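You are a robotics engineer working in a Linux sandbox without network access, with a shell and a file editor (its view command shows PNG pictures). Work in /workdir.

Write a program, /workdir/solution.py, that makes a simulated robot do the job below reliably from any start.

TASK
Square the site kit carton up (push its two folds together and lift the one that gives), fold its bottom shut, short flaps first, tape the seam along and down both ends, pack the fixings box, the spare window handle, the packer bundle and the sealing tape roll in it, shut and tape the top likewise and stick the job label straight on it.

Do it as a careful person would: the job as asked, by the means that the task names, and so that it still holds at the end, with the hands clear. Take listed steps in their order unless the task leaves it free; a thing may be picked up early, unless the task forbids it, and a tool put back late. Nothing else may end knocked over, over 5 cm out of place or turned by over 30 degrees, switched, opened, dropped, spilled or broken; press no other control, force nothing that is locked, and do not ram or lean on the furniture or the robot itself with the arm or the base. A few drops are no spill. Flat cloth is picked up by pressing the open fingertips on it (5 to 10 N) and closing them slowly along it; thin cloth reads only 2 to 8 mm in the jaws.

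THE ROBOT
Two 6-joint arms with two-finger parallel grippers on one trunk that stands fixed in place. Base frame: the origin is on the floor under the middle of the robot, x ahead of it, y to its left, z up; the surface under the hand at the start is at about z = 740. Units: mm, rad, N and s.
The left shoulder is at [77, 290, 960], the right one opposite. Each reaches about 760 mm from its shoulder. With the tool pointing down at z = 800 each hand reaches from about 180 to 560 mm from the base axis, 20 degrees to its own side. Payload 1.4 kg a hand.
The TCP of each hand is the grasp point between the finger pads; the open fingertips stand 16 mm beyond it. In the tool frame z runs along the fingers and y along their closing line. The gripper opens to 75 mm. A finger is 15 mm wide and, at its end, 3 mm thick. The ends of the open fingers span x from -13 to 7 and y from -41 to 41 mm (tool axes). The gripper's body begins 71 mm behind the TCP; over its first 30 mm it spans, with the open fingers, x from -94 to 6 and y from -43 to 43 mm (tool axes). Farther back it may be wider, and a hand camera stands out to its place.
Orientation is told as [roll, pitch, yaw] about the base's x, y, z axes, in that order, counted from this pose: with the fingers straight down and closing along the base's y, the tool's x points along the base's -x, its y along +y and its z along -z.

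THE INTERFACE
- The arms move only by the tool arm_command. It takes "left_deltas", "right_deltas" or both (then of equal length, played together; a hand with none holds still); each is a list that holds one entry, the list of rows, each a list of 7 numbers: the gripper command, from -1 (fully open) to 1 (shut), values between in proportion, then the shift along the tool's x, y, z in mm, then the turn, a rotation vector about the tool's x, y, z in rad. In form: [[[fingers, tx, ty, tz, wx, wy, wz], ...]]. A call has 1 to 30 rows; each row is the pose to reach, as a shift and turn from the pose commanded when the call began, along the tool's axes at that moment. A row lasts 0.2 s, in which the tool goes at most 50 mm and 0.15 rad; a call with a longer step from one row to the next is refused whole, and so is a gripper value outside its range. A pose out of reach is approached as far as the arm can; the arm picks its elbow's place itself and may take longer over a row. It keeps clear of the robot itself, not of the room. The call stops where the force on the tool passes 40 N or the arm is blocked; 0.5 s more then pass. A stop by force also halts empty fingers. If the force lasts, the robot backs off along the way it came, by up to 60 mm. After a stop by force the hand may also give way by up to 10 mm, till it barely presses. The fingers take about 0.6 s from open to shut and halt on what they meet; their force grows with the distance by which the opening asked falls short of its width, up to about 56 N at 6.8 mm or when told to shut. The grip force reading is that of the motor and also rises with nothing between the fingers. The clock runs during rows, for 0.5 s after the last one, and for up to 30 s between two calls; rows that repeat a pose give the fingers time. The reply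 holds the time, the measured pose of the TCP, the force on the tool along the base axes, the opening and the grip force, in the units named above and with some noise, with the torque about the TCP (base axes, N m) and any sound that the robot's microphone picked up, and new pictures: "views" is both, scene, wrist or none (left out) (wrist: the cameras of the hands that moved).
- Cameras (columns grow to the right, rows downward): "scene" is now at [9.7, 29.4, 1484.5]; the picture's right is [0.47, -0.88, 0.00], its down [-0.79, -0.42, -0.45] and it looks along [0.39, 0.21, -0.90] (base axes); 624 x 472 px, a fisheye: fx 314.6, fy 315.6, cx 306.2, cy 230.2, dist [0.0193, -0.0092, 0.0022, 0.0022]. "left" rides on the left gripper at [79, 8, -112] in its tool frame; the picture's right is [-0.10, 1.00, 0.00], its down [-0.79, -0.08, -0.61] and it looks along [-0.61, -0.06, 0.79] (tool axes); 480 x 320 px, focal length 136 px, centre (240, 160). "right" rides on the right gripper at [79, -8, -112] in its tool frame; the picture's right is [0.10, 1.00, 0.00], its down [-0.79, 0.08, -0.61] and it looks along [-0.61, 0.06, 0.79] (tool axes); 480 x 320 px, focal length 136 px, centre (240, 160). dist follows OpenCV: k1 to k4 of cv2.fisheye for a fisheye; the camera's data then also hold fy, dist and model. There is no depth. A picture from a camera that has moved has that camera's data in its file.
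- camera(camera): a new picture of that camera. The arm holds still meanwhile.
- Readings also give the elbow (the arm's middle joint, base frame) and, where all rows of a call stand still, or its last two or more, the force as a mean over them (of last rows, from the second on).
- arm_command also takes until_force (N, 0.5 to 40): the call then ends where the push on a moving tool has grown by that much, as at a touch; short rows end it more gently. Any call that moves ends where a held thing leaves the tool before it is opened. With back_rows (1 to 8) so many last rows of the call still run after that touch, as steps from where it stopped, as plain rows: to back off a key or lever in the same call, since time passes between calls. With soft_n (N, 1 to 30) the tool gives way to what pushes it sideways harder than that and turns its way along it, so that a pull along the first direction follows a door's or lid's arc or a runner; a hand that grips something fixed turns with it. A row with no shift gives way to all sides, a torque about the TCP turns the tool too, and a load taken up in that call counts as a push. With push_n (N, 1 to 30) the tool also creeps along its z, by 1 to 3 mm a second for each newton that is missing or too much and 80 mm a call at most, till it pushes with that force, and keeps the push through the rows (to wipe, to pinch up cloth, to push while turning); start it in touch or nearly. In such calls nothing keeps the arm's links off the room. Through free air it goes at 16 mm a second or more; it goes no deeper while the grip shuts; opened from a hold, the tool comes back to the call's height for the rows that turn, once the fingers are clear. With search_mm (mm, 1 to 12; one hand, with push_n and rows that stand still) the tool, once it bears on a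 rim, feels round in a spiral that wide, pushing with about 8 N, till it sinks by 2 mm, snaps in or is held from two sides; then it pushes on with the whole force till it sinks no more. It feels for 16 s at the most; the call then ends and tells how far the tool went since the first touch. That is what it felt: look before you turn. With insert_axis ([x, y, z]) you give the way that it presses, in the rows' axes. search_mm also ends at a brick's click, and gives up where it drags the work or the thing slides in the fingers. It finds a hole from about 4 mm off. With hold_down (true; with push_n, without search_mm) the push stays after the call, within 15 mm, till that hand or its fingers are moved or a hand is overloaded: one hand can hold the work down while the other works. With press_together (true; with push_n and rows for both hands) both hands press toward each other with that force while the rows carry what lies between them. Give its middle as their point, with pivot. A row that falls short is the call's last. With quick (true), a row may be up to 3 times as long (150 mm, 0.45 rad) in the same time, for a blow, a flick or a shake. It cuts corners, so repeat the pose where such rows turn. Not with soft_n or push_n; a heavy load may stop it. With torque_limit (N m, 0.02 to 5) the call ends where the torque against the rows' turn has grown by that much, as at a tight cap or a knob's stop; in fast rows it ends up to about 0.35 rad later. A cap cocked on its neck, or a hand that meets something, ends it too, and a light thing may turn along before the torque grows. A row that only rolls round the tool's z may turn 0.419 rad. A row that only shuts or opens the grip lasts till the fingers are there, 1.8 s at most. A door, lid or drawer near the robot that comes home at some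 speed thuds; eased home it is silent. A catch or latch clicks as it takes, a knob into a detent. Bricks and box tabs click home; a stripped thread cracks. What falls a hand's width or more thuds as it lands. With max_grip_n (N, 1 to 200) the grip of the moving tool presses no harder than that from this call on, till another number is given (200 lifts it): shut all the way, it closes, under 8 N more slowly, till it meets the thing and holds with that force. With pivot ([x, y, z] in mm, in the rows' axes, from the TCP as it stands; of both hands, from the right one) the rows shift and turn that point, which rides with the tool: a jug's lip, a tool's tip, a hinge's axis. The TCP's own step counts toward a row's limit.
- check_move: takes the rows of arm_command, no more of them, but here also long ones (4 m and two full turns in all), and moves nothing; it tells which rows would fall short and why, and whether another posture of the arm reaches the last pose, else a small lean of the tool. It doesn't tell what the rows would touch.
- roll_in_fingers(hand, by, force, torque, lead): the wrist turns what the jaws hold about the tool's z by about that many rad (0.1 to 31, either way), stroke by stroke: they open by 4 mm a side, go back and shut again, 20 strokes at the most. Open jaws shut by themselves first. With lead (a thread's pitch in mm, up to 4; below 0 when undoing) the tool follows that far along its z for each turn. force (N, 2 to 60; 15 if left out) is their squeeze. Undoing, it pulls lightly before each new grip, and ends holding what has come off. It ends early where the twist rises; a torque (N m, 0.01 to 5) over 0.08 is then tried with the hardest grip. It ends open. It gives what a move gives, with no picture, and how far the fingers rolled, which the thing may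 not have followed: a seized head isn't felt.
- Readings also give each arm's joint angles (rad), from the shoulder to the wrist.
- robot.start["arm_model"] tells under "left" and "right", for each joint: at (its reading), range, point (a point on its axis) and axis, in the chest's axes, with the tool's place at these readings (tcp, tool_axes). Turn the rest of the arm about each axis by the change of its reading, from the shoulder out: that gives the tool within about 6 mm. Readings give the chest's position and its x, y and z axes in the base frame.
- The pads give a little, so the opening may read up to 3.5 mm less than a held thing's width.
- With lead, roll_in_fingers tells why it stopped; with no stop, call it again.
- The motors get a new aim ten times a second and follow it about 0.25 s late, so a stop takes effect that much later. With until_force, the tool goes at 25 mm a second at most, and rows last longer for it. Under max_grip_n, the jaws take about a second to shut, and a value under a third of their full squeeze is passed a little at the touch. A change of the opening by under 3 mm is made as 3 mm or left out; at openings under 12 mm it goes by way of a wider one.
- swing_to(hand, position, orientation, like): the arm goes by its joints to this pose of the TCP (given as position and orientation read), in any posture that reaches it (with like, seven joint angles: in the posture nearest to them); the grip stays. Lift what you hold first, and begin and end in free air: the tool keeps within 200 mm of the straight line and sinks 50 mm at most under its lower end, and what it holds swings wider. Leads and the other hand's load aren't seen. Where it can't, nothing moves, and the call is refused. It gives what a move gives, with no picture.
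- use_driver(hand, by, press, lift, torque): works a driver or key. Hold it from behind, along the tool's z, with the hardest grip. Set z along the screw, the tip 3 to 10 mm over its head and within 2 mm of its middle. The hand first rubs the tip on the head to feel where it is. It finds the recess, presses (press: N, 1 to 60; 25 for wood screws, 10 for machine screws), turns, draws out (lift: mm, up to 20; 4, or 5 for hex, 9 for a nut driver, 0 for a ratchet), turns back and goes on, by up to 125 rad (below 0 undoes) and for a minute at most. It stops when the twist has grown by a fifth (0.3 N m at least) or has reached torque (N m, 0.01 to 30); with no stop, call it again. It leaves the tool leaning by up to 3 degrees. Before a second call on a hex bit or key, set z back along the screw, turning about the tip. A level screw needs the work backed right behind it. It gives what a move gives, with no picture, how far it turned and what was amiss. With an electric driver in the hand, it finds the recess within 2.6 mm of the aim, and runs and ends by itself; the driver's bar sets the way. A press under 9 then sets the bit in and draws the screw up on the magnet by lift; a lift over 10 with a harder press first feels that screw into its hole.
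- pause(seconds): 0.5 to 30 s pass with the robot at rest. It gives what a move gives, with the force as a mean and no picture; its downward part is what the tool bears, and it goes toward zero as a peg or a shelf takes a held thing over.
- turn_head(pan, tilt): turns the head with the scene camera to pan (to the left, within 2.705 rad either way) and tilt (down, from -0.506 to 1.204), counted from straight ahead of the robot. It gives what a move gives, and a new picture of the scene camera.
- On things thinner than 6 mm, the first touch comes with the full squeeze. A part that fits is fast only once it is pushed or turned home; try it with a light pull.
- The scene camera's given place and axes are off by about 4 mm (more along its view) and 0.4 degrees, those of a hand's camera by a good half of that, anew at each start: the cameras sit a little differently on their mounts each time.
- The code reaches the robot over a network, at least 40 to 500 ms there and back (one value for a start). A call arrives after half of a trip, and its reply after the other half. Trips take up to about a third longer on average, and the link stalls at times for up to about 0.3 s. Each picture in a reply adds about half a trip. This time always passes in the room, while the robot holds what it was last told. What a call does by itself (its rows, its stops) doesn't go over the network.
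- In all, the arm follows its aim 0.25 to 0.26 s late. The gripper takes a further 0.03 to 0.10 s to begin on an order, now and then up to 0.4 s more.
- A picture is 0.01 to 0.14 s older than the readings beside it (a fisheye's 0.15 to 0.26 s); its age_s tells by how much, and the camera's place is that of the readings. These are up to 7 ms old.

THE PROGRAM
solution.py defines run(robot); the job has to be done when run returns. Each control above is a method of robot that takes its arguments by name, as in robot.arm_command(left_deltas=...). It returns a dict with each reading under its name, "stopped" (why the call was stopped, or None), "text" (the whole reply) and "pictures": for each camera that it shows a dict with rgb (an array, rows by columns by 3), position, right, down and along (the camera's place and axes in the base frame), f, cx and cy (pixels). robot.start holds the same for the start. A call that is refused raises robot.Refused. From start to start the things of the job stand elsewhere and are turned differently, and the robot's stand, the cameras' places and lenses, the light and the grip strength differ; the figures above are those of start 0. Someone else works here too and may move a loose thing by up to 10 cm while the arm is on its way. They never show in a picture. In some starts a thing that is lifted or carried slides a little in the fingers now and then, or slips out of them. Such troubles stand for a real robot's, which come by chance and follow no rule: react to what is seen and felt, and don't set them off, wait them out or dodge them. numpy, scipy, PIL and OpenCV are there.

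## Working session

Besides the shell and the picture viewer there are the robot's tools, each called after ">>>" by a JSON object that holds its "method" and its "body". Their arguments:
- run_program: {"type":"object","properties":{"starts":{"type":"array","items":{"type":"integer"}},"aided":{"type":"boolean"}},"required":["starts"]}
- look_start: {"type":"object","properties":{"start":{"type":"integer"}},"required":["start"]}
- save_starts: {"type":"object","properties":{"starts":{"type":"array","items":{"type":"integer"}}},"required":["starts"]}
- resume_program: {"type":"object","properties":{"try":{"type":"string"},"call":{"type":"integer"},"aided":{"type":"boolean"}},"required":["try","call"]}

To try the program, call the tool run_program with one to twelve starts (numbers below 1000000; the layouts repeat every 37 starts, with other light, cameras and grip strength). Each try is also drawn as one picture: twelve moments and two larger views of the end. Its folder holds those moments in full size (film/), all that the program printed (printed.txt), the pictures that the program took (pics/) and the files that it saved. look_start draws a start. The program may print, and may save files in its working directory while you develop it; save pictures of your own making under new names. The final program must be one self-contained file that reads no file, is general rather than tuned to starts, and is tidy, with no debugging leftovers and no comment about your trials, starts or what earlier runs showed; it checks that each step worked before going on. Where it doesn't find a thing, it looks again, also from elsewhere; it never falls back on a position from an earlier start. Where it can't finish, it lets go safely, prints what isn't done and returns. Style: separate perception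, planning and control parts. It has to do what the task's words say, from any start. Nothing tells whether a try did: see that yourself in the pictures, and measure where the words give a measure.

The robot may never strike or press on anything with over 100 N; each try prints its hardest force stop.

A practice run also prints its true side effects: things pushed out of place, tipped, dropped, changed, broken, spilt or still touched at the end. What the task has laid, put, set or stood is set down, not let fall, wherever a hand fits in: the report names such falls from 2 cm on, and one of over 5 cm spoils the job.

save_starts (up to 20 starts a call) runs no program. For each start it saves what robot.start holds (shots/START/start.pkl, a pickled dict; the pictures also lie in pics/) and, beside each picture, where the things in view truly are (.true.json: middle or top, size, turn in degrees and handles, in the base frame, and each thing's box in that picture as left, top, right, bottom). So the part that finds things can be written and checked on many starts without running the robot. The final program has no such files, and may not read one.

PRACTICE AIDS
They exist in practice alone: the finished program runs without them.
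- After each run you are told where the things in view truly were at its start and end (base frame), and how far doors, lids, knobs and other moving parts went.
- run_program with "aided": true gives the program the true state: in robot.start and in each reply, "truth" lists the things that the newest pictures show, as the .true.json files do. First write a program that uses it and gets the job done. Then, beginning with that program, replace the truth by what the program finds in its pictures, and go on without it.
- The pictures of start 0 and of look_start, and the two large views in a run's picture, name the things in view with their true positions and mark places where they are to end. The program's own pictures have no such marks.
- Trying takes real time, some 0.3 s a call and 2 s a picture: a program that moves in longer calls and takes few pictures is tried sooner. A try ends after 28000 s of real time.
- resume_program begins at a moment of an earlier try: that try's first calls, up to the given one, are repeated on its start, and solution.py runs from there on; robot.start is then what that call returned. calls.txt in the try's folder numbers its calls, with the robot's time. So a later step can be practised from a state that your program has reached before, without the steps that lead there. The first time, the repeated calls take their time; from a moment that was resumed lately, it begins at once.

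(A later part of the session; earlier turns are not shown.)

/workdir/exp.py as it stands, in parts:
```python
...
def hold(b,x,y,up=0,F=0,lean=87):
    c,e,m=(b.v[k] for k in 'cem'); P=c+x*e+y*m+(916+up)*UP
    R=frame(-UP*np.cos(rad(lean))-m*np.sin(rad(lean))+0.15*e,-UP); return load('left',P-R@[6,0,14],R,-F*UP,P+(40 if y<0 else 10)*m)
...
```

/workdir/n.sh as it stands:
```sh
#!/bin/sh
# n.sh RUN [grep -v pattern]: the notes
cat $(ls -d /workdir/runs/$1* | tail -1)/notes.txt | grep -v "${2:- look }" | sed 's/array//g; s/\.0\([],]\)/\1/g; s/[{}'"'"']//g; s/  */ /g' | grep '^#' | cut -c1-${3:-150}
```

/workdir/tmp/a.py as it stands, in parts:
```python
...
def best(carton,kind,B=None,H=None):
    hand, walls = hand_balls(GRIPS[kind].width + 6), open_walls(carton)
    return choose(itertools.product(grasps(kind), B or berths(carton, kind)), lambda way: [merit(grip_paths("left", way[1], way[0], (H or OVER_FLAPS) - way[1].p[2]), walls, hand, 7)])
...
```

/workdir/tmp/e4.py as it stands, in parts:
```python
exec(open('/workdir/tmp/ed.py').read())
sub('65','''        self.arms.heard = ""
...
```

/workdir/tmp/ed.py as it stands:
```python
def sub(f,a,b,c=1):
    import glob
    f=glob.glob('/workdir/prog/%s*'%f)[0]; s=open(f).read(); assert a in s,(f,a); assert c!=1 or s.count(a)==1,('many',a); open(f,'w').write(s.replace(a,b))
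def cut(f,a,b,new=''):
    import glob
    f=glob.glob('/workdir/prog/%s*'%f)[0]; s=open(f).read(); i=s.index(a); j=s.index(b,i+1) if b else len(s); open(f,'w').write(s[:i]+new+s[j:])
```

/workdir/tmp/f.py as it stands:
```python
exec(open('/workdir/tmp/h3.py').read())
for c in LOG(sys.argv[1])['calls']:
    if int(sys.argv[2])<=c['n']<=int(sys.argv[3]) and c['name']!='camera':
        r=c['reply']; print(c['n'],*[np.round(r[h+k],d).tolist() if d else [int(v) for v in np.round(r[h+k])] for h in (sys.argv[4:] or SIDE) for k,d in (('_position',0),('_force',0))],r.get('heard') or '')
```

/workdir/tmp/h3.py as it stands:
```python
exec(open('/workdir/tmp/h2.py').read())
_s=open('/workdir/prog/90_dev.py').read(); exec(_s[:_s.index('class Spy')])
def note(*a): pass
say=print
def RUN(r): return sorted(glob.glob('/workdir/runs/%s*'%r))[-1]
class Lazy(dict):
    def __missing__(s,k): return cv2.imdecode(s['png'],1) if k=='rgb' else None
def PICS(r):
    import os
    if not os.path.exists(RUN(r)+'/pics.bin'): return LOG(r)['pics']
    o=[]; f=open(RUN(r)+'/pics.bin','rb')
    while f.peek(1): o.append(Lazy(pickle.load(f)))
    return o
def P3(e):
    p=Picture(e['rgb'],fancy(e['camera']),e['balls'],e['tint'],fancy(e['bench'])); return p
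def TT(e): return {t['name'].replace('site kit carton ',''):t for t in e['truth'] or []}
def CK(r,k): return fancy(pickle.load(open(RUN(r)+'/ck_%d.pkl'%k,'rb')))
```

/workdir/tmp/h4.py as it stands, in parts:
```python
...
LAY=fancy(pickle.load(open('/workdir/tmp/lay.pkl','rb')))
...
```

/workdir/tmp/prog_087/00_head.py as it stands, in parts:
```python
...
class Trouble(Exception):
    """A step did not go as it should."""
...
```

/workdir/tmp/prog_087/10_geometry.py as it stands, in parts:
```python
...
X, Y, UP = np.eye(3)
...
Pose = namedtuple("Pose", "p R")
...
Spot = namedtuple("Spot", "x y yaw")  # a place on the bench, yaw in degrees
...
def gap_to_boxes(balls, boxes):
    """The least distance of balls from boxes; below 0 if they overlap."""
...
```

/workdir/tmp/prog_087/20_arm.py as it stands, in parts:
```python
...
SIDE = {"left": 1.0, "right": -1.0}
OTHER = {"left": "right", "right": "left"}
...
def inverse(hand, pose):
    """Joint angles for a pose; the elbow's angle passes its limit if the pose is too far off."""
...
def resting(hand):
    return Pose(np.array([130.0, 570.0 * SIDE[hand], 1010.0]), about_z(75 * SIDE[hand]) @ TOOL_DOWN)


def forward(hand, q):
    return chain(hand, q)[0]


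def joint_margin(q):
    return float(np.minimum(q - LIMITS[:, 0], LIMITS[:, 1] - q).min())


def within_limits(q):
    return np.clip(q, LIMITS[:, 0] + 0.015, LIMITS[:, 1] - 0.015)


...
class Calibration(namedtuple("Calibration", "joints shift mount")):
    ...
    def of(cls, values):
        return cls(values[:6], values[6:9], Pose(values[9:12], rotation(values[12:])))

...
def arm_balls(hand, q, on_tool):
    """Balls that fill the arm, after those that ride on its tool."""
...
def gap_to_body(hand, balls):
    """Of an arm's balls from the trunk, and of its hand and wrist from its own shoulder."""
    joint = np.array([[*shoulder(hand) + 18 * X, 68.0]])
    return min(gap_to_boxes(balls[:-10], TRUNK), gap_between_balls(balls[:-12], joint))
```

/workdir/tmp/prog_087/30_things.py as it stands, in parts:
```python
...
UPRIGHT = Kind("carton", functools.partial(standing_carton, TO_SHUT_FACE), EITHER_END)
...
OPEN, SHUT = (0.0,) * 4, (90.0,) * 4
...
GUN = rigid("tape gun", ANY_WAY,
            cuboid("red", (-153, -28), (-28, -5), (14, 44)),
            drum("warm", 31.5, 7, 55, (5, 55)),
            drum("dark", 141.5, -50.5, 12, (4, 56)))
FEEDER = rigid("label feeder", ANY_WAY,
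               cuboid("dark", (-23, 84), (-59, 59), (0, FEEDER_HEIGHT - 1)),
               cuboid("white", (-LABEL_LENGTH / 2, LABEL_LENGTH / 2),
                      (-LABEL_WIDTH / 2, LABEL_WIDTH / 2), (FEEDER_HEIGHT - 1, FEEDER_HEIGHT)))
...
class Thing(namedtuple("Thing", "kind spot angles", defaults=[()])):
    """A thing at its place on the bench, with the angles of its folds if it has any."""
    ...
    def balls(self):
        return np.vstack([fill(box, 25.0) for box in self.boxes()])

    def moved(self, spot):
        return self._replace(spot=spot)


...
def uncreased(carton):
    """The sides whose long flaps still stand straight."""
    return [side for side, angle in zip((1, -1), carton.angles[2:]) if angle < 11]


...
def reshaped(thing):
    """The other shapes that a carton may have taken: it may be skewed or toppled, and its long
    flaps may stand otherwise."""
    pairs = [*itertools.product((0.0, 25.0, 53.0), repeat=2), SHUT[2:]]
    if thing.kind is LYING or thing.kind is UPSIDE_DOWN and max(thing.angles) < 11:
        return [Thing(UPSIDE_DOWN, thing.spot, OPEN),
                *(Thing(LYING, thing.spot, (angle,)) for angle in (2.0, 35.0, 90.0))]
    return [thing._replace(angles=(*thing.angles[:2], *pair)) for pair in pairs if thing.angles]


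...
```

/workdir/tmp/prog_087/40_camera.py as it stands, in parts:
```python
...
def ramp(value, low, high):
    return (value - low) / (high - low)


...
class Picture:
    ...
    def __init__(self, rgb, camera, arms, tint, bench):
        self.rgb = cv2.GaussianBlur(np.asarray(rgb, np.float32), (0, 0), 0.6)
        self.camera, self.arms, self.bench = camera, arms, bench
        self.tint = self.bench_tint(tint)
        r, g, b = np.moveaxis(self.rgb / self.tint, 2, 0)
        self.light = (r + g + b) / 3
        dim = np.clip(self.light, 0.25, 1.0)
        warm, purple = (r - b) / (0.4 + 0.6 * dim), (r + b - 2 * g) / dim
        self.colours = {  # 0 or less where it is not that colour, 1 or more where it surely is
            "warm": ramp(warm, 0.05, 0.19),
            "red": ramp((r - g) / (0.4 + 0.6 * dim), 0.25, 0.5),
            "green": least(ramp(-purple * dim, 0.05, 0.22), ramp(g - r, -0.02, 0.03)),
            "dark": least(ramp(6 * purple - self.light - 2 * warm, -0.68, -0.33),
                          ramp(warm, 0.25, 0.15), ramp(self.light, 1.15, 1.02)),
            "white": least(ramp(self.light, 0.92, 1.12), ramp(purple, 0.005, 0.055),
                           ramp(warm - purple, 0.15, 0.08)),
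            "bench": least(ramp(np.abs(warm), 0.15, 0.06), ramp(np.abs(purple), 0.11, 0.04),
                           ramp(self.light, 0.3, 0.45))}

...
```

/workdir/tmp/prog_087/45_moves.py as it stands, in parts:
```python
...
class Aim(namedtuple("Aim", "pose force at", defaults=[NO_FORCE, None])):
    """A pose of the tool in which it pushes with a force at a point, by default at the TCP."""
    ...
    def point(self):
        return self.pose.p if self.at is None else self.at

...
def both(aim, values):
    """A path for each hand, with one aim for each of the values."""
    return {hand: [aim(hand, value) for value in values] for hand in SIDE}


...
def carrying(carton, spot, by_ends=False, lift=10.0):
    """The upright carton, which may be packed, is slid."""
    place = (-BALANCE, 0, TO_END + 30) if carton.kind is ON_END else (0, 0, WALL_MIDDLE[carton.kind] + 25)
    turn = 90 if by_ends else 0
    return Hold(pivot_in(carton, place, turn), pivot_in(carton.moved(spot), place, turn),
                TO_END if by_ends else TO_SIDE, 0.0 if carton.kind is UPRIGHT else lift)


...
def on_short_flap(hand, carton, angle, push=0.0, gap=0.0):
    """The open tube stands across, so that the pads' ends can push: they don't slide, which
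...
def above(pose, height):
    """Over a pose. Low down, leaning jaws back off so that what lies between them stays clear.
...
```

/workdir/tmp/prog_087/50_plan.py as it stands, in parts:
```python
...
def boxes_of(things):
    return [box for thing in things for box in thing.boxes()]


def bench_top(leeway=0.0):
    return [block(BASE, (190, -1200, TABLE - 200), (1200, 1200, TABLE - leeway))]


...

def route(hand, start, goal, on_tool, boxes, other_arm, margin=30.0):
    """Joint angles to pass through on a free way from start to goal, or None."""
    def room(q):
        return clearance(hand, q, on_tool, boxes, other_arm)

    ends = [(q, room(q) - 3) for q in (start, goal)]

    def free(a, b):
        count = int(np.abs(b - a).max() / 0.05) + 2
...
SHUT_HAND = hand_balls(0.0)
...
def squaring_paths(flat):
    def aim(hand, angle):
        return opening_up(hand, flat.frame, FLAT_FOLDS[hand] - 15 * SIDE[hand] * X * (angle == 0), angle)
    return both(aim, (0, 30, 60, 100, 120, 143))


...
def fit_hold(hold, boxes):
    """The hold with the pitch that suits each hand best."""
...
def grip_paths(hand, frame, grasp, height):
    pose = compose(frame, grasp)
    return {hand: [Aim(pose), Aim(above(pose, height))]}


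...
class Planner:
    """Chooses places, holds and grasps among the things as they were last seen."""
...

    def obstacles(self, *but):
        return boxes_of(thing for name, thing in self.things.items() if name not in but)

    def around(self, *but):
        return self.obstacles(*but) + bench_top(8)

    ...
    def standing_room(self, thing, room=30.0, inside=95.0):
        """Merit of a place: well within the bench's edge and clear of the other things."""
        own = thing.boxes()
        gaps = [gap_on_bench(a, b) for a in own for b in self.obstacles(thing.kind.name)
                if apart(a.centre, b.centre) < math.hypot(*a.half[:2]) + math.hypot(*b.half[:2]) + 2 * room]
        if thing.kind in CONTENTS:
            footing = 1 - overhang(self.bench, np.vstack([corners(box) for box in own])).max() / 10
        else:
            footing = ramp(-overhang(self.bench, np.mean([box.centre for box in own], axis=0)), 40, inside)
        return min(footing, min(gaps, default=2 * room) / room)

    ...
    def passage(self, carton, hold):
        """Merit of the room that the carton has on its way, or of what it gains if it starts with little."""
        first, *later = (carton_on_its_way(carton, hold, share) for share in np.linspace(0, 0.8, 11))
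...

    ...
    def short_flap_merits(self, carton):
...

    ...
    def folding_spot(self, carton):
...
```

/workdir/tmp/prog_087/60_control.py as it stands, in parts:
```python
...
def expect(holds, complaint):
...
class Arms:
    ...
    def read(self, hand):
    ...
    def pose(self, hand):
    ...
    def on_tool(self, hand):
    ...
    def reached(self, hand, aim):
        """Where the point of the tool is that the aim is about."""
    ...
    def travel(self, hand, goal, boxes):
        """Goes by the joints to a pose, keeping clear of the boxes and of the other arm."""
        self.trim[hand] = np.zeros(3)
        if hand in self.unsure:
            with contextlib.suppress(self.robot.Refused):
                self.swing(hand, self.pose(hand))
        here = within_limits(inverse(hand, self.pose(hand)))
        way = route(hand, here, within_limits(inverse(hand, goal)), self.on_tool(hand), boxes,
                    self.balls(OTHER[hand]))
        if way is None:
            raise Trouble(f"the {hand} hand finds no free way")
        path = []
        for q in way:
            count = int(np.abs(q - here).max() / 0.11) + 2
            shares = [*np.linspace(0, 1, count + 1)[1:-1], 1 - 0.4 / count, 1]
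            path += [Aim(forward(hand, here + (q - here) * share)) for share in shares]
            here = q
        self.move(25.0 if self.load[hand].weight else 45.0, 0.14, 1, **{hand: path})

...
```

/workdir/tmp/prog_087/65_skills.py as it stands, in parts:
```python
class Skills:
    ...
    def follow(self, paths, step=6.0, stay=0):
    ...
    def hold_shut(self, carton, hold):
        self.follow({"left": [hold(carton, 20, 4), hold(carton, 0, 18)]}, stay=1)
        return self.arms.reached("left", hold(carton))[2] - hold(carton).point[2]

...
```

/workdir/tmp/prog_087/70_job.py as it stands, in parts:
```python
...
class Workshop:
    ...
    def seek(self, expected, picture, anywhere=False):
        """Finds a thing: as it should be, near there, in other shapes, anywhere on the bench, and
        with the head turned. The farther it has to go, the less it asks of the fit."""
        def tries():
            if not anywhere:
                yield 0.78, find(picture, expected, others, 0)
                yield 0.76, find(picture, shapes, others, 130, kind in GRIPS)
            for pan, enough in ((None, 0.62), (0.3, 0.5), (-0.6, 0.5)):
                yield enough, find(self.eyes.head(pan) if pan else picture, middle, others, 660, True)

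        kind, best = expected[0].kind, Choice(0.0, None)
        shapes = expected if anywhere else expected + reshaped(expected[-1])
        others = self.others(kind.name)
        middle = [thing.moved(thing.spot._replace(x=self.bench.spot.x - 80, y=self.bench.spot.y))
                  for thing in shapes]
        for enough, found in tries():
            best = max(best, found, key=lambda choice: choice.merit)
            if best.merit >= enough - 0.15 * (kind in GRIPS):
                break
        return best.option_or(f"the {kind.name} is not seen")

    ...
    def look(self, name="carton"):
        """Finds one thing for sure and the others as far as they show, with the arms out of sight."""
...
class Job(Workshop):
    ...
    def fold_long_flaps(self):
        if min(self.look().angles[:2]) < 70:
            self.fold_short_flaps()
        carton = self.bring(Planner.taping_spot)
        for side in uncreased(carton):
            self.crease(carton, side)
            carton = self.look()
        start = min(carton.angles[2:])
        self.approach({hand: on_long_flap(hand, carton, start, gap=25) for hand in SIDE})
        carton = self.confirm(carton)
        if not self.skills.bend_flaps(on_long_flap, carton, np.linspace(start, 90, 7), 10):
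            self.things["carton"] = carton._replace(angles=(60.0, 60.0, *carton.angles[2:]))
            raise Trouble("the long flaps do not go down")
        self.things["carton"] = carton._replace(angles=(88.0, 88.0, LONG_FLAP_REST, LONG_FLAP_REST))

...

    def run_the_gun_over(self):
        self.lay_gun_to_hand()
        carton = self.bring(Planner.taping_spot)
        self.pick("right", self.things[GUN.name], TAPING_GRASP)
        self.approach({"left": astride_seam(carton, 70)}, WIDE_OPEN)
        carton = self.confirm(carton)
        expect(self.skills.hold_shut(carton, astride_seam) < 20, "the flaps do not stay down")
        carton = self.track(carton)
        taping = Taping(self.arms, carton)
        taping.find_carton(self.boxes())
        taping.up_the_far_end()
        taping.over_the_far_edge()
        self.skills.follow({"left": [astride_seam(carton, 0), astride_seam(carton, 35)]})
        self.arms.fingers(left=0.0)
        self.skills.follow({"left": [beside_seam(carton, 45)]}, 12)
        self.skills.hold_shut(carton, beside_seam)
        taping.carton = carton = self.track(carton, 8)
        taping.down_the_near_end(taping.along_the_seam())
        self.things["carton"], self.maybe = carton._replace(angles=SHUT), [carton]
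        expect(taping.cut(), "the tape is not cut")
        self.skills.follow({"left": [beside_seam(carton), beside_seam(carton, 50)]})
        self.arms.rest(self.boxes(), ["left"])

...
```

```bash
cd /workdir; cat > tmp/e1.py <<'EOF'
exec(open('/workdir/tmp/ed.py').read())
sub('40','''"warm": ramp(warm, 0.05, 0.19),''','''"warm": ramp(warm - 0.3 * np.maximum(self.light - 1.1, 0), 0.05, 0.19),''')
sub('30','''    """The other shapes that a carton may have taken: it may be skewed or toppled, and its long
    flaps may stand otherwise."""
    pairs = [*itertools.product((0.0, 25.0, 53.0), repeat=2), SHUT[2:]]
''','''    """The other shapes that a carton may have taken: it may be skewed or toppled, and its long
    flaps, once creased, may stand otherwise."""
    pairs = [*itertools.product(*((0.0, 25.0, 53.0) if angle > 11 else (0.0,) for angle in thing.angles[2:]))]
    pairs += [] if uncreased(thing) else [SHUT[2:]]
''')
sub('70','''            best = max(best, found, key=lambda choice: choice.merit)
''','''            best = found if found.merit > best.merit + 0.05 else best
''')
sub('70','''        if min(self.look().angles[:2]) < 70:''','''        if min(self.look().angles[:2]) < 70:''')
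sub('65','''        self.follow({"left": [hold(carton, 20, 4), hold(carton, 0, 18)]}, stay=1)
        return self.arms.reached("left", hold(carton))[2] - hold(carton).point[2]''','''        """Gives by how much the fingertips end above or below the shut flaps."""
        self.follow({"left": [hold(carton, 20, 4), hold(carton, 0, 18)]}, stay=1)
        return abs(self.arms.reached("left", hold(carton))[2] - hold(carton).point[2])''')
sub('70','''    def run_the_gun_over(self):
''','''    def run_the_gun_over(self):
        if min(self.things["carton"].angles) < 38:
            self.fold_long_flaps()
''')
sub('50','''    return both(aim, (0, 30, 60, 100, 120, 143))''','''    return both(aim, (0, 30, 60, 100, 143, 106, 112, 119, 127))''')
sub('50','''    return {hand: [Aim(pose), Aim(above(pose, height))]}''','''    return {hand: [Aim(above(pose, height * share)) for share in (0, 1, 1 / 3, 2 / 3)]}''')
EOF
python3 tmp/e1.py; ./n.sh 087_start452 'find' 250 | awk -F'[# ]' '$2>=585 && $2<=640' | cut -c1-250; python3 tmp/f.py 087_start452 612 630; sed -n 140,260p prog/45_moves.py
```

```text
#585 confirm sealing tape roll left [ 1.8 -1.8 -0. ] 1.00 46
#592 grip sealing tape roll 51.90 [-0.6 0.3 -1.4]
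#596 confirm carton [ 0.3 0.1 -0.2] [ 0.6 -0.5 2.2 -0.9] 0.99 89
#603 set 51.90 [-0.8 1. -1. ]
#605 == 11 pack the sealing tape roll cpu 1.04 clock 1519.50
#608 look [(leaf, [819, -370, 0]), (cart, [340, 45, -18]), (labe, [552, -69, -12]), (tape, [367, -690, 23])]
#608 shift 1.05 [390 80 -24] (0, left: 65, right: 95)
#612 confirm carton [ 0.1 0.1 -0.1] [ 1. -0.4 2. -0.9] 0.98 122
#613 follow left: [-6, -2, -2], right: [1, 1, 4]
#613 spread -4.92
#614 follow left: [-10, -3, -1], right: [-1, -0, 4]
#614 spread -5.04
#615 follow left: [-9, -3, -1], right: [1, -0, 5]
#615 spread -6.14
#616 follow left: [-8, -3, -1], right: [1, -0, 5]
#617 follow left: [0, -1, 1], right: [-0, 0, -4]
#620 look [(leaf, [819, -370, 0]), (cart, [389, 79, -23]), (labe, [551, -70, -12]), (tape, [367, -690, 23])]
#622 look [(leaf, [819, -370, 0]), (cart, [388, 79, -23]), (labe, [551, -70, -12]), (tape, [367, -690, 23])]
#624 look [(leaf, [819, -370, 0]), (cart, [389, 79, -23]), (labe, [551, -70, -12]), (tape, [367, -690, 23])]
#626 look [(leaf, [819, -370, 0]), (cart, [389, 79, -23]), (labe, [551, -70, -12]), (tape, [367, -690, 23])]
#626 Traceback (most recent call last):
613 [355, 130, 825] [1, 7, -1] [308, -33, 844] [-4, -8, 0] 
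614 [366, 138, 826] [0, 7, -2] [317, -24, 845] [-7, -10, 0] 
615 [404, 160, 826] [0, 6, -2] [346, 1, 846] [-4, -8, -2] 
616 [410, 162, 826] [2, 6, 1] [350, 4, 846] [-4, -9, 2] 
617 [429, 190, 829] [-2, 0, 1] [338, -20, 837] [1, 2, 0] 
618 [126, 570, 1009] [1, 0, 0] [338, -21, 837] [2, 1, 0] 
619 [125, 570, 1010] [0, 0, -2] [122, -580, 1009] [1, 1, -1] 
621 [126, 571, 1009] [0, 0, 1] [124, -580, 1009] [-1, -2, 0] 
623 [126, 571, 1009] [0, 0, 0] [124, -580, 1009] [0, 0, 0] 
625 [126, 571, 1009] [0, 0, 1] [124, -580, 1009] [0, 0, 0] 
    return compose(thing.frame, Pose(np.array(place, float), about_z(turn)))


BALANCE = 12.0  # from the walls' middle towards the open flaps, once the bottom is shut


def tipping_on_end(carton, spot):
    return Hold(pivot_in(carton, (-70, 0, TO_FLAP_EDGES - BALANCE)),
                pivot_in(Thing(ON_END, spot), (-BALANCE, 0, TO_END + 70)),
                TO_SIDE, 41.0, SWEEP)


def tipping_upright(carton, spot):
    lever = BALANCE + 32
    return Hold(pivot_in(carton, (-lever, 0, TO_END)), pose_of(spot, TABLE + TO_SHUT_FACE + lever),
                TO_SIDE, 68.0, SWEEP)


def carrying(carton, spot, by_ends=False, lift=10.0):
    """The upright carton, which may be packed, is slid."""
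    place = (-BALANCE, 0, TO_END + 30) if carton.kind is ON_END else (0, 0, WALL_MIDDLE[carton.kind] + 25)
    turn = 90 if by_ends else 0
    return Hold(pivot_in(carton, place, turn), pivot_in(carton.moved(spot), place, turn),
                TO_END if by_ends else TO_SIDE, 0.0 if carton.kind is UPRIGHT else lift)


# Folding the flaps, both of a pair at once so that the pushes cancel out.

OVERBEND = {UPSIDE_DOWN: 150.0, UPRIGHT: 142.0}  # the short flaps spring back by two fifths of this


def on_short_flap(hand, carton, angle, push=0.0, gap=0.0):
    """The open tube stands across, so that the pads' ends can push: they don't slide, which
    would let it skew. Later the left hand has the near flap, the right hand the far one."""
    end, share = -SIDE[hand] * X, min(angle / 135, 1)
    along, face = flap_axes(end, angle)
    place = (LENGTH / 2 * end + (SHORT_HINGE - HEIGHT / 2) * UP + (CARD + 1.5 + gap) * face
             + (np.interp(angle, (45, 120), (58, 47)) - gap * np.interp(angle, (40, 90), (0, 0.8))) * along)
    if carton.kind is UPSIDE_DOWN:
        tilt = np.interp(angle, (0, 60, 150), (38, 30, 12))
        return touching(rim(carton), place - 28 * Y, leaning(SIDE[hand] * tilt, 5), -X, -push * face)
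    if hand == "left":
        return touching(rim(carton), place, leaning(40 - 23 * share, 0), Y, -push * face,
                        (-9, 0, 16))
    return touching(rim(carton), place + 22 * min(2 * share, 1) * Y, leaning(-10 * share, 35 - 11 * share),
                    heading(180 + 45 * share), -push * face)


# A long flap's new crease is stiff and then gives way suddenly, so that the carton would slide
# off between two pushes. Each is first broken by a hand that pinches the flap and bears down.

Crease = namedtuple("Crease", "hand side turn")
CREASED, CREASE_REST, LONG_FLAP_REST = 48.0, 22.0, 53.0


def creasing(crease, carton, angle, back=0.0, down=0.0):
    along, face = flap_axes(crease.side * Y, angle)
    place = crease.side * WIDTH / 2 * Y + CARD / 2 * face + (FLAP - 20 + back) * along
    aim = touching(rim(carton), place, sin(crease.turn) * X - cos(crease.turn) * along,
                   crease.side * face, contact=np.zeros(3))
    return Aim(aim.pose, -down * UP, rim(carton).p)


def on_long_flap(hand, carton, angle, push=0.0, gap=0.0):
    side = SIDE[hand] * Y
    along, face = flap_axes(side, angle)
    place = WIDTH / 2 * side - 10 * X + (CARD + 1.5 + gap) * face + np.interp(angle, (30, 90), (58, 55)) * along
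    return touching(rim(carton), place, leaning(20, -SIDE[hand] * 35), Y, -push * face)


def astride_seam(carton, up=0.0, down=0.0):
    """The left hand's open fingertips, one on each long flap."""
    return touching(rim(carton), (0, 0, CARD + up), leaning(45, 0), Y, -down * UP, (5, 0, 16))


def beside_seam(carton, up=0.0, down=0.0):
    return touching(rim(carton), (0, 52, CARD + up), leaning(10, -50), Y, -down * UP)


# Taping: the gun's roller runs up the far end, along the seam and down the near end.

ROLLER, ROLLER_RADIUS = np.array([141.5, -50.5, 29.0]), 12.0
TAPING_GRASP = Pose(np.array([-55.0, -16.5, 26.0]), tool_axes(leaning(15, 0), -Y))


def with_roller(carton, place, slope, force=NO_FORCE):
    """The roller's middle at a place in the rim's frame, the handle at a slope above the seam."""
    nose = np.array([cos(slope), 0, -sin(slope)])
    gun = np.array([nose, cross(-Y, nose), -Y]).T
    tool = compose(Pose(np.array(place, float) - gun @ ROLLER, gun), TAPING_GRASP)
    return Aim(compose(rim(carton), tool), rim(carton).R @ force, point(rim(carton), *place))


def seam_slope(x):
    return float(np.interp(x, (-55, 78), (43, 84)))


# Picking things up. For each: its width, where it may be gripped along it, the middle of its
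# section there, how far the fingertips stay above its base, how far the jaws may lean, the hardest
# grip that it takes, and its weight.

Grip = namedtuple("Grip", "width xs y z above lean force weight")
GRIPS = {FIXINGS: Grip(50.0, (0, -18, 18, -36, 36), 0.0, 16.0, 7.0, 16.0, 20.0, 1.5),
         HANDLE: Grip(13.0, (18, 36, 52), -7.0, 9.0, 3.0, 24.0, 45.0, 1.5),
         BUNDLE: Grip(29.0, (0, -18, 18, -34, 34), 0.0, 12.0, 7.0, 18.0, 25.0, 0.6),
         ROLL: Grip(54.0, (0,), 0.0, 10.0, 6.0, 0.0, 18.0, 0.4),
         GUN: Grip(23.0, (-62,), -16.5, 29.0, 10.0, 45.0, 200.0, 5.3)}
HOVER = 60.0


def lean_of(pose):
    """The sine of the angle between the jaws' closing line and the level."""
    return abs(pose.R[2, 1])


def is_slid(kind, grasp):
    """The gun would swing in a leaning grip, so then it stays on the bench."""
    return kind is GUN and lean_of(grasp) > 0.1


def jaws_for(kind, grasp):
```

```bash
cd /workdir; cat > tmp/a4.py <<'EOF'
exec(open('/workdir/tmp/h3.py').read())
ck=CK('087_start452',11); j=ck['job']; T=dict(j['things']); c=T['carton']=T['carton'].moved(Spot(389,79,-23)); P=Planner(j['bench'],T)
print(P.folding_spot(c),list(P.short_flap_merits(c)))
boxes=boxes_of(T.values())+bench_top()
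for h in SIDE:
    for g in (22,20,0):
        a=on_short_flap(h,c,0,gap=g); q=inverse(h,a.pose); B=arm_balls(h,q,SHUT_HAND)
        print(h,g,a.pose.p.round(),q.round(2),'margin %.2f'%joint_margin(q),'body %.1f'%gap_to_body(h,B),'boxes',[min((round(gap_to_boxes(b[None],t.boxes())),k) for k,b in enumerate(B)) for t in T.values()])
h='left'; q0=inverse(h,resting(h)); q=inverse(h,on_short_flap(h,c,0,gap=22).pose)
other=arm_balls('right',inverse('right',resting('right')),SHUT_HAND)
t=time.time(); print(route(h,q0,q,SHUT_HAND,boxes,other),time.time()-t)
p,R=forward(h,q)
for up,back in ((10,0),(25,0),(50,0),(0,25),(0,50),(120,0),(60,80),(200,40)):
    qq=inverse(h,Pose(p+up*UP-back*R[:,2],R)); B=arm_balls(h,qq,SHUT_HAND); print(up,back,qq.round(2),'%.2f'%joint_margin(qq),'body %.0f boxes %.0f'%(gap_to_body(h,B),gap_to_boxes(B,boxes)))
EOF
python3 tmp/a4.py
```

```text
Spot(x=389, y=79, yaw=-23) [1.0376368199276063, 0.7640878320615152]
left 22 [247. 139. 900.] [ 0.8 -0.5  2.6  0.4  1.8  0.3] margin 0.43 body 23.0 boxes [(558, 0), (25, 1), (298, 10), (748, 24)]
left 20 [249. 138. 900.] [ 0.8 -0.5  2.6  0.4  1.8  0.3] margin 0.44 body 23.0 boxes [(556, 0), (23, 1), (296, 10), (747, 24)]
left 0 [267. 131. 900.] [ 0.8 -0.4  2.6  0.3  1.8  0.3] margin 0.48 body 23.0 boxes [(537, 0), (3, 1), (277, 10), (736, 24)]
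right 22 [511.  15. 905.] [ 0.6  0.8  1.   0.8  1.2 -0.5] margin 0.59 body 216.8 boxes [(277, 20), (13, 3), (88, 0), (429, 49)]
right 20 [509.  16. 905.] [ 0.6  0.8  1.1  0.8  1.2 -0.5] margin 0.60 body 215.8 boxes [(279, 20), (11, 4), (88, 10), (429, 49)]
right 0 [490.  23. 905.] [ 0.6  0.8  1.2  0.7  1.2 -0.5] margin 0.71 body 205.2 boxes [(298, 20), (-6, 1), (93, 0), (432, 49)]
None 1.281764268875122
10 0 [ 0.8 -0.5  2.6  0.4  1.8  0.3] 0.47 body 26 boxes 25
25 0 [ 0.8 -0.5  2.5  0.5  1.8  0.3] 0.52 body 25 boxes 27
50 0 [ 0.8 -0.6  2.4  0.6  1.8  0.3] 0.61 body 28 boxes 40
0 25 [ 0.9 -0.6  2.6  0.5  1.9  0.4] 0.47 body 16 boxes 42
0 50 [ 0.9 -0.7  2.5  0.7  1.9  0.4] 0.52 body 8 boxes 61
120 0 [ 0.8 -0.5  2.2  0.9  1.8  0.3] 0.67 body 60 boxes 103
60 80 [ 1.  -0.7  2.2  1.   1.9  0.5] 0.51 body 43 boxes 128
200 40 [ 0.9 -0.4  1.6  1.3  1.9  0.4] 0.22 body 141 boxes 216
```

```bash
cd /workdir; cat > tmp/e2.py <<'EOF'
exec(open('/workdir/tmp/ed.py').read())
sub('50','''    def obstacles(self, *but):
        return boxes_of(thing for name, thing in self.things.items() if name not in but)
''','''    def boxes(self, *but):
        return boxes_of(thing for name, thing in self.things.items() if name not in but)

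    def obstacles(self, *but):
        """What the arms must keep clear of. The label comes off at a touch, so it counts as larger."""
        label = self.things[FEEDER.name].boxes()[-1]
        return self.boxes(*but) + [label._replace(half=label.half + 8)]
''')
sub('50','''for a in own for b in self.obstacles(thing.kind.name)''','''for a in own for b in self.boxes(thing.kind.name)''')
sub('50','''def route(hand, start, goal, on_tool, boxes, other_arm, margin=30.0):''','''def route(hand, start, goal, on_tool, boxes, other_arm, margin):''')
sub('60','''        way = route(hand, here, within_limits(inverse(hand, goal)), self.on_tool(hand), boxes,
                    self.balls(OTHER[hand]))
        if way is None:
            raise Trouble(f"the {hand} hand finds no free way")
''','''        ways = (route(hand, here, within_limits(inverse(hand, goal)), self.on_tool(hand), boxes,
                      self.balls(OTHER[hand]), margin) for margin in (30.0, 18.0, 10.0))
        way = next(filter(None, ways), None)
        expect(way, f"the {hand} hand finds no free way")
''')
EOF
python3 tmp/e2.py; cp tmp/pl.out tmp/pl_old.out; sed -i 's/other),time/other,18.),time/' tmp/a4.py; python3 tmp/a4.py | sed -n 8p | cut -c1-200; OMP_NUM_THREADS=1 python3 tmp/pl.py > tmp/pl.out; grep -c . tmp/pl.out; grep 'FAIL\|LEFT\|!!' tmp/pl.out | cut -c1-420
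```

```text
[array([ 0.8, -0.5,  2.4,  0.6,  1.8,  0.3]), array([ 0.8, -0.5,  2.6,  0.4,  1.8,  0.3])] 0.05482363700866699
37
 8 fr265 F 401,-276,-67 f(15/0) w(15/0) p(18/18) s(0/0) drag 370,-225,-80(2.7) !!0.6 up 390, -20,-90(0.6 42/30) T >F360,-160,-19(1.0) !!0.5 t(23/22)364,-675, 24(1.6) E >H375,  80,-12(0.5) !!0.5 end 405,  60,-12(0.9) upr 375,  40,-20(1.0) P 1.0 f(18/0) 1.0 w(18/0) 1.0 p(40/0) 1.1 s(0/0) S >390,  80,-24(1.1) T >420, 100,-24(0.5) !!0.4 t(15/0) L l 30(0.9) t 1 9 5 5 1 4 0 1 8 0
11 fr363 F 516,-266,-66 f(30/0) w(0/0) p(0/0) s(15/0) drag 480,-225,-90(2.8) up 437, -20,-80(2.2 52/16) T >F422,-100,-19(5.4) !!0.5 t(19/11)437,-600, 36(0.9) E >467,-100,-12(1.2) end 497, -40,-12(1.1) upr 467, -40,-20(1.2) P >437,  40,-20(0.6) 1.0 f(18/0) 1.0 w(18/0) 1.0 p(40/0) 1.1 s(0/0) S T t(30/0) L r 30(1.2) t 1 0 0 3 1 1 5 0 0 0
12 fr265 F 463,-284,-80 f(0/0) p(0/0) s(0/0) w(15/0) w(0/0) drag 420,-225,-80(3.6) up 405, -20,-90(1.4 52/24) T >F390,-100,-14(1.9) t(0/0)390,-650, 28(1.2) E >405, -20,  0(1.4) end 420,   0,  0(1.2) upr 390,   0,-20(1.3) P 1.0 f(18/0) 1.0 w(18/0) 1.0 p(40/0) 1.1 s(0/0) S T >420, 120,-19(1.7) !!0.4 t(0/0) L r 45(1.0) t 3 0 0 1 1 1 0 1 6 0
13 fr367 F 474, -98,-60 f(15/0) w(19/12) p(0/0) drag 480,-100,-85(3.8) up 441, -20,-80(1.7 52/16) T >F426,  20,-24(5.2) !!0.5 t(30/0)466,-575, 41(1.8) E >471,  20,-12(1.2) end 501,   0,-12(1.1) upr 471,   0,-20(1.2) P >441,  80,-20(0.6) 0.9 f(18/0) 1.0 w(18/0) 1.0 p(40/0) 1.1 s(0/0) S >456, -40,-24(0.9) T t(15/0) L l 0(1.2) t 1 0 0 3 1 1 7 0 0 0
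15 fr367 F 524,-206,-98 f(30/0) w(12/12) p(0/0) s(0/0) drag 500,-175,-90(3.0) up 441, -20,-80(2.1 52/16) T >F426,   0,-24(5.2) !!0.5 t(37/22)441,-600, 37(2.1) E >471,   0,-12(1.2) end 501,   0,-12(1.1) upr 471,   0,-20(1.2) P >426, 100,-20(0.4) 1.0 f(18/0) 1.0 w(18/0) 1.0 p(40/0) 1.1 s(0/0) S >456, -40,-24(0.9) T t(45/0) L l -45(2.3) t 1 0 0 3 1 1 13 1 0 0
17 fr368 F 536,-121,-89 f(0/0) w(30/0) s(45/0) DRAGl p(45/0) up 443, -20,-80(1.0 52/8) T >F428,   0,-24(4.9) !!0.5 t(15/0)443,-600, 37(1.0) E >473,   0,-12(1.2) end 503,   0,-12(1.1) upr 473,   0,-20(1.2) P >443,  60,-20(0.7) 1.0 f(18/0) 1.0 w(18/0) 1.0 p(40/0) 1.1 s(0/0) S >458, -40,-24(0.9) T t(15/0) L l -15(1.2) t 2 0 0 4 1 1 7 1 0 0
27 fr258 F 430,-275,-90 f(0/0) wR(0/0) p(15/0) s(0/0) up 405, -20,-90(1.9 52/24) T >F390,-100,-14(1.5) t(30/0)357,-675, 23(2.6) E >405, -20,  0(1.1) end 420,   0,  0(1.2) upr 390,   0,-20(1.1) P 1.0 f(18/0) 1.0 w(18/0) 1.0 p(40/0) 1.1 s(0/0) S T >420, 120,-19(1.5) !!0.4 t(15/0) L r 45(1.0) t 1 0 0 1 1 2 0 1 7 0
31 fr220 F 391,-267,  6 f(0/0) w(0/0) s(0/0) drag 370, -75,-85(2.5) up 345,  40,-60(0.8 15/30) >F375, -20,-90(1.2) T >F405,-120,-19(1.6) t(0/0)494,-525, 48(2.2) E >420,-160,  0(1.3) end 405, -80,  0(1.2) upr 405,-120,-20(1.1) P >345, -80,-20(0.7) 0.5 f(9/0) 0.8 w(18/0) 1.0 p(40/0) 1.1 s(0/0) S >450,-140,-24(0.0) FAIL Trouble('carry') t 1 11 7 1 1 2 8 1
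33 fr365 F 557,-251,-122 f(0/0) p(15/0) s(0/0) wR(45/0) w(15/0) drag 480,-225,-90(2.1) up 439, -20,-80(2.2 52/16) T >F424,  20,-24(3.5) !!0.5 t(46/11)439,-600, 37(2.7) E >469,  20,-12(1.1) end 499,   0,-12(1.1) upr 469, -20,-20(1.2) P >454,  80,-20(0.9) 1.0 f(18/0) 0.1 w(18/0) 1.0 p(40/0) 1.1 s(0/0) S >454, -40,-24(0.9) T t(45/0) L l -30(1.2) t 3 0 0 4 1 1 6 1 0 0
```

```bash
cd /workdir; grep '^31\|^ 8\|^12\|^27\|^28\|^29' tmp/pl_old.out | cut -c1-420; echo; grep '^28\|^29\|^ 9\|^ 5\|^19\|^20' tmp/pl.out | cut -c1-420; cat > tmp/a5.py <<'EOF'
exec(open('/workdir/tmp/h4.py').read())
L=LAY[31]; T={k:v for k,v in L['things'].items() if k in ('leaflet','label feeder')}; T['tape gun']=Thing(GUN,Spot(494,-525,48)); P=Planner(L['bench'],T)
print([(k,np.round(t.spot)) for k,t in T.items()])
c=T['carton']=Thing(UPRIGHT,Spot(345,-80,-20),OPEN)
for x in (345,375,390,405,420,450):
    o=''
    for y in (-160,-140,-120,-80,-40,0,40,80,120):
        t=c.moved(Spot(x,y,-24)); h=carrying(c,t.spot)
        o+=' |%d '%y+' '.join('%.1f'%np.clip(v,-1,3) for v in (*P.short_flap_merits(t),P.passage(c,h),fit_hold(h,P.around('carton')).merit))
    print(x,o)
EOF
python3 tmp/a5.py
```

```text
 8 fr265 F 401,-276,-67 f(15/0) w(15/0) p(18/18) s(0/0) drag 370,-225,-80(3.7) !!0.6 up 390, -20,-90(0.6 42/30) T >F360,-160,-19(1.0) !!0.5 t(23/22)364,-675, 24(1.6) E >H375,  80,-12(0.5) !!0.5 end 405,  60,-12(0.9) upr 375,  40,-20(1.0) P 1.0 f(18/0) 1.0 w(18/0) 1.0 p(40/0) 1.1 s(0/0) S >390,  80,-24(1.1) T >420, 100,-24(0.5) !!0.4 t(15/0) L l 30(0.9) t 1 11 7 6 1 5 0 0 9 0
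12 fr265 F 463,-284,-80 f(0/0) p(0/0) s(0/0) w(15/0) w(0/0) drag 420,-225,-80(3.6) up 405, -20,-90(1.4 52/24) T >F390,-100,-14(1.9) t(0/0)390,-650, 28(1.2) E >405, -20,  0(1.4) end 420,   0,  0(1.2) upr 390,   0,-20(1.3) P 1.0 f(18/0) 1.0 w(18/0) 1.0 p(40/0) 1.1 s(0/0) S T >420, 100,-14(1.4) t(0/0) L r 45(1.6) t 4 1 0 1 1 2 0 0 4 0
27 fr258 F 430,-275,-90 f(0/0) wR(0/0) p(15/0) s(0/0) up 405, -20,-90(1.9 52/24) T >F390,-100,-14(1.5) t(30/0)357,-675, 23(2.6) E >405, -20,  0(1.1) end 420,   0,  0(1.2) upr 390,   0,-20(1.1) P 1.0 f(18/0) 1.0 w(18/0) 1.0 p(40/0) 1.1 s(0/0) S T >420, 100,-14(1.2) t(15/0) L r 45(1.4) t 1 0 0 1 1 2 0 0 3 0
28 fr261 F 464,-211,-128 f(0/0) w(30/0) p(0/0) s(0/0) drag 380,-225,-100(3.4) up 405, -20,-90(1.1 52/24) T >F405,-100,-24(1.9) t(0/0)410,-625, 32(2.2) E >420,-160,  0(1.5) end 420, -80,-12(1.0) upr 405,-100,-20(1.0) P >360, -40,-20(0.8) 1.0 f(18/0) 1.0 w(18/0) 0.6 p(40/0) 1.1 s(0/0) S >450,-120,-24(0.8) T >420,-100,-24(1.1) t(0/0) L l -45(1.1) t 2 1 0 1 1 2 7 0 3 0
29 fr268 F 410,-272,-107 f(8/8) w(0/0) p(0/0) s(0/0) drag 362,-225,-100(3.7) up 405, -20,-90(1.2 52/30) T >F375,-120,-14(1.7) t(0/0)417,-625, 33(1.7) E >390,  40,-12(1.5) end 405,  60,-12(1.0) upr 405,  60,-20(1.0) P 1.0 f(18/0) 1.0 w(18/0) 0.6 p(40/0) 1.1 s(0/0) S T >420,  80,-14(0.9) t(0/0) L r 45(1.5) t 2 1 0 3 1 2 0 0 4 0
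31 fr220 F 391,-267,  6 f(0/0) w(0/0) s(0/0) drag 370, -75,-85(2.5) up 345,  40,-60(0.8 15/30) >F375, -20,-90(1.2) T >F405,-120,-19(1.6) t(0/0)494,-525, 48(2.2) E >420,-160,  0(1.3) end 405, -80,  0(1.2) upr 405,-120,-20(1.1) P >345, -80,-20(0.7) 0.5 f(9/0) 0.8 w(18/0) 1.0 p(40/0) 1.1 s(0/0) S >450,-140,-24(0.6) T >420,-100,-24(0.6) t(0/0) L l -60(1.9) t 1 13 9 1 1 2 6 0 3 0

 5 fr222 F 382,-248,-77 f(0/0) p(0/0) s(0/0) wR(15/0) w(0/0) up 405, -20,-90(0.9 52/30) T >F420, -60,-19(1.6) t(15/0)396,-650, 29(2.4) E >450, -80,-12(1.2) end 420, -40,-12(1.1) upr 390, -40,-20(1.1) P 1.0 f(18/0) 0.7 w(18/0) 0.0 p(0/0) 0.6 p(40/0) 1.1 s(0/0) S T >435, -60,-19(1.2) t(15/0) L l -30(1.0) t 5 0 3 0 1 0 0 1 0 0
 9 fr263 F 540,-182,-129 f(0/0) p(0/0) wR(45/0) w(0/0) drag 400,-200,-85(3.6) up 375, -20,-90(1.9 42/30) T >F420, -40,-19(1.9) t(15/0)462,-575, 41(2.6) E >450, -60,-12(1.2) end 420, -40,-12(1.2) upr 405, -40,-20(1.3) P >375, -40,-20(1.3) 1.0 f(18/0) 1.0 w(18/0) 1.0 p(40/0) 1.1 s(0/0) S >450, -60,-24(0.2) T t(0/0) L l -45(1.3) t 3 2 0 0 1 0 5 0 5 0
19 fr212 F 478,-128,-83 f(0/0) p(0/0) s(0/0) drag 400, -75,-80(3.8) up 405, -20,-90(1.6 52/30) T >F420, -40,-19(2.9) t(0/0)412,-625, 32(2.2) E >450, -60,-12(3.0) end 420, -40,-12(1.6) upr 405, -40,-20(1.6) P >360,   0,-20(1.0) 1.0 f(18/0) 1.0 w(18/0) 1.0 p(40/0) 1.1 s(0/0) S >450, -40,-24(1.0) T t(0/0) L >435,-120,-25(1.9) l -15(1.3) t 1 1 0 0 0 0 10 1 0 1
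20 fr218 F 430,-151,-91 f(0/0) w(12/12) p(0/0) drag 420,-150,-70(1.4) up 390, -20,-90(1.2 42/24) T >F420, -40,-19(1.7) t(0/0)393,-650, 29(2.2) E >450, -60,-12(2.3) end 420, -40,-12(1.6) upr 405, -40,-20(1.6) P >360,   0,-20(1.0) 1.0 f(18/0) 1.0 w(18/0) 1.0 p(40/0) 1.1 s(0/0) S >450, -40,-24(0.3) T t(0/0) L l -60(1.7) t 1 1 0 0 0 0 7 1 5 0
28 fr261 F 464,-211,-128 f(0/0) w(30/0) p(0/0) s(0/0) drag 355,-200,-100(3.4) up 405, -20,-90(1.1 52/30) T >F405,-100,-24(1.9) t(0/0)410,-625, 32(2.2) E >420,-160,  0(1.5) end 420, -80,-12(1.0) upr 405,-100,-20(1.0) P >360, -80,-20(1.1) >360,  60,-20(1.1) 1.0 f(18/0) 1.0 w(18/0) 0.6 p(40/0) 1.1 s(0/0) S >360, -80,-22(1.0) >450,-120,-24(1.0) T >420,-100,-24(1.0) t(0/0) L l -45(1.1) t 1 2 0 1 1 2 16 1 5 0
29 fr268 F 410,-272,-107 f(8/8) w(0/0) p(0/0) s(0/0) drag 362,-225,-100(3.7) up 405, -20,-90(1.2 52/30) T >F375,-120,-14(1.7) t(0/0)417,-625, 33(1.7) E >390,  40,-12(1.5) end 405,  60,-12(1.0) upr 405,  60,-20(1.0) P 1.0 f(18/0) 1.0 w(18/0) 0.6 p(40/0) 1.1 s(0/0) S T >420,  80,-14(0.9) t(0/0) L r 45(1.5) t 1 1 0 2 1 2 0 1 3 0
[('leaflet', array([ 827., -186.,    1.])), ('label feeder', array([553.,  17.,  -1.])), ('tape gun', array([ 494, -525,   48]))]
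345  |-160 3.0 -0.3 1.7 3.0 |-140 2.9 -0.3 1.7 3.0 |-120 2.3 -0.3 1.7 3.0 |-80 1.3 -0.3 1.7 1.4 |-40 0.5 -0.3 0.8 1.4 |0 0.5 -0.3 0.8 1.4 |40 0.6 -0.3 0.8 1.4 |80 1.2 -0.3 0.8 1.4 |120 1.7 -0.8 0.8 1.4
375  |-160 3.0 0.3 1.7 1.4 |-140 2.5 0.3 1.7 1.4 |-120 1.9 0.3 1.7 1.4 |-80 0.7 0.3 1.4 1.4 |-40 -0.4 0.3 -0.4 1.4 |0 -0.5 0.3 -0.6 1.4 |40 -0.3 0.3 -0.4 1.4 |80 0.2 0.3 -0.0 1.4 |120 0.8 -0.6 0.2 1.4
390  |-160 2.9 0.9 1.7 1.4 |-140 2.3 0.9 1.7 1.4 |-120 1.7 0.9 1.7 1.4 |-80 0.5 0.9 1.1 1.4 |-40 -0.6 0.9 -0.7 1.4 |0 -1.0 0.3 -1.0 1.4 |40 -0.8 0.3 -1.0 1.4 |80 -0.2 0.4 -0.5 1.4 |120 0.3 -0.3 -0.2 1.4
405  |-160 2.7 0.9 1.7 1.4 |-140 2.1 0.9 1.7 1.4 |-120 1.5 0.9 1.7 1.4 |-80 0.2 0.9 0.8 1.4 |-40 -0.8 0.7 -1.0 1.4 |0 -1.0 -0.3 -1.0 1.4 |40 -1.0 -0.3 -1.0 1.4 |80 -0.7 -0.2 -1.0 1.4 |120 -0.1 0.0 -0.6 1.4
420  |-160 2.5 0.9 1.7 1.1 |-140 1.9 0.9 1.7 1.1 |-120 1.3 0.9 1.7 1.2 |-80 0.0 0.9 0.5 1.2 |-40 -1.0 0.7 -1.0 1.2 |0 -1.0 -0.6 -1.0 1.4 |40 -1.0 -0.6 -1.0 1.4 |80 -1.0 -0.4 -1.0 1.4 |120 -0.6 -0.9 -0.9 1.4
450  |-160 2.1 1.1 1.7 0.6 |-140 1.5 1.1 1.7 0.0 |-120 0.9 1.1 1.6 0.0 |-80 -0.4 1.1 -0.2 0.0 |-40 -1.0 0.2 -1.0 0.0 |0 -1.0 -0.6 -1.0 0.6 |40 -1.0 -0.6 -1.0 1.4 |80 -1.0 -1.0 -1.0 1.4 |120 -1.0 -1.0 -1.0 1.4
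```

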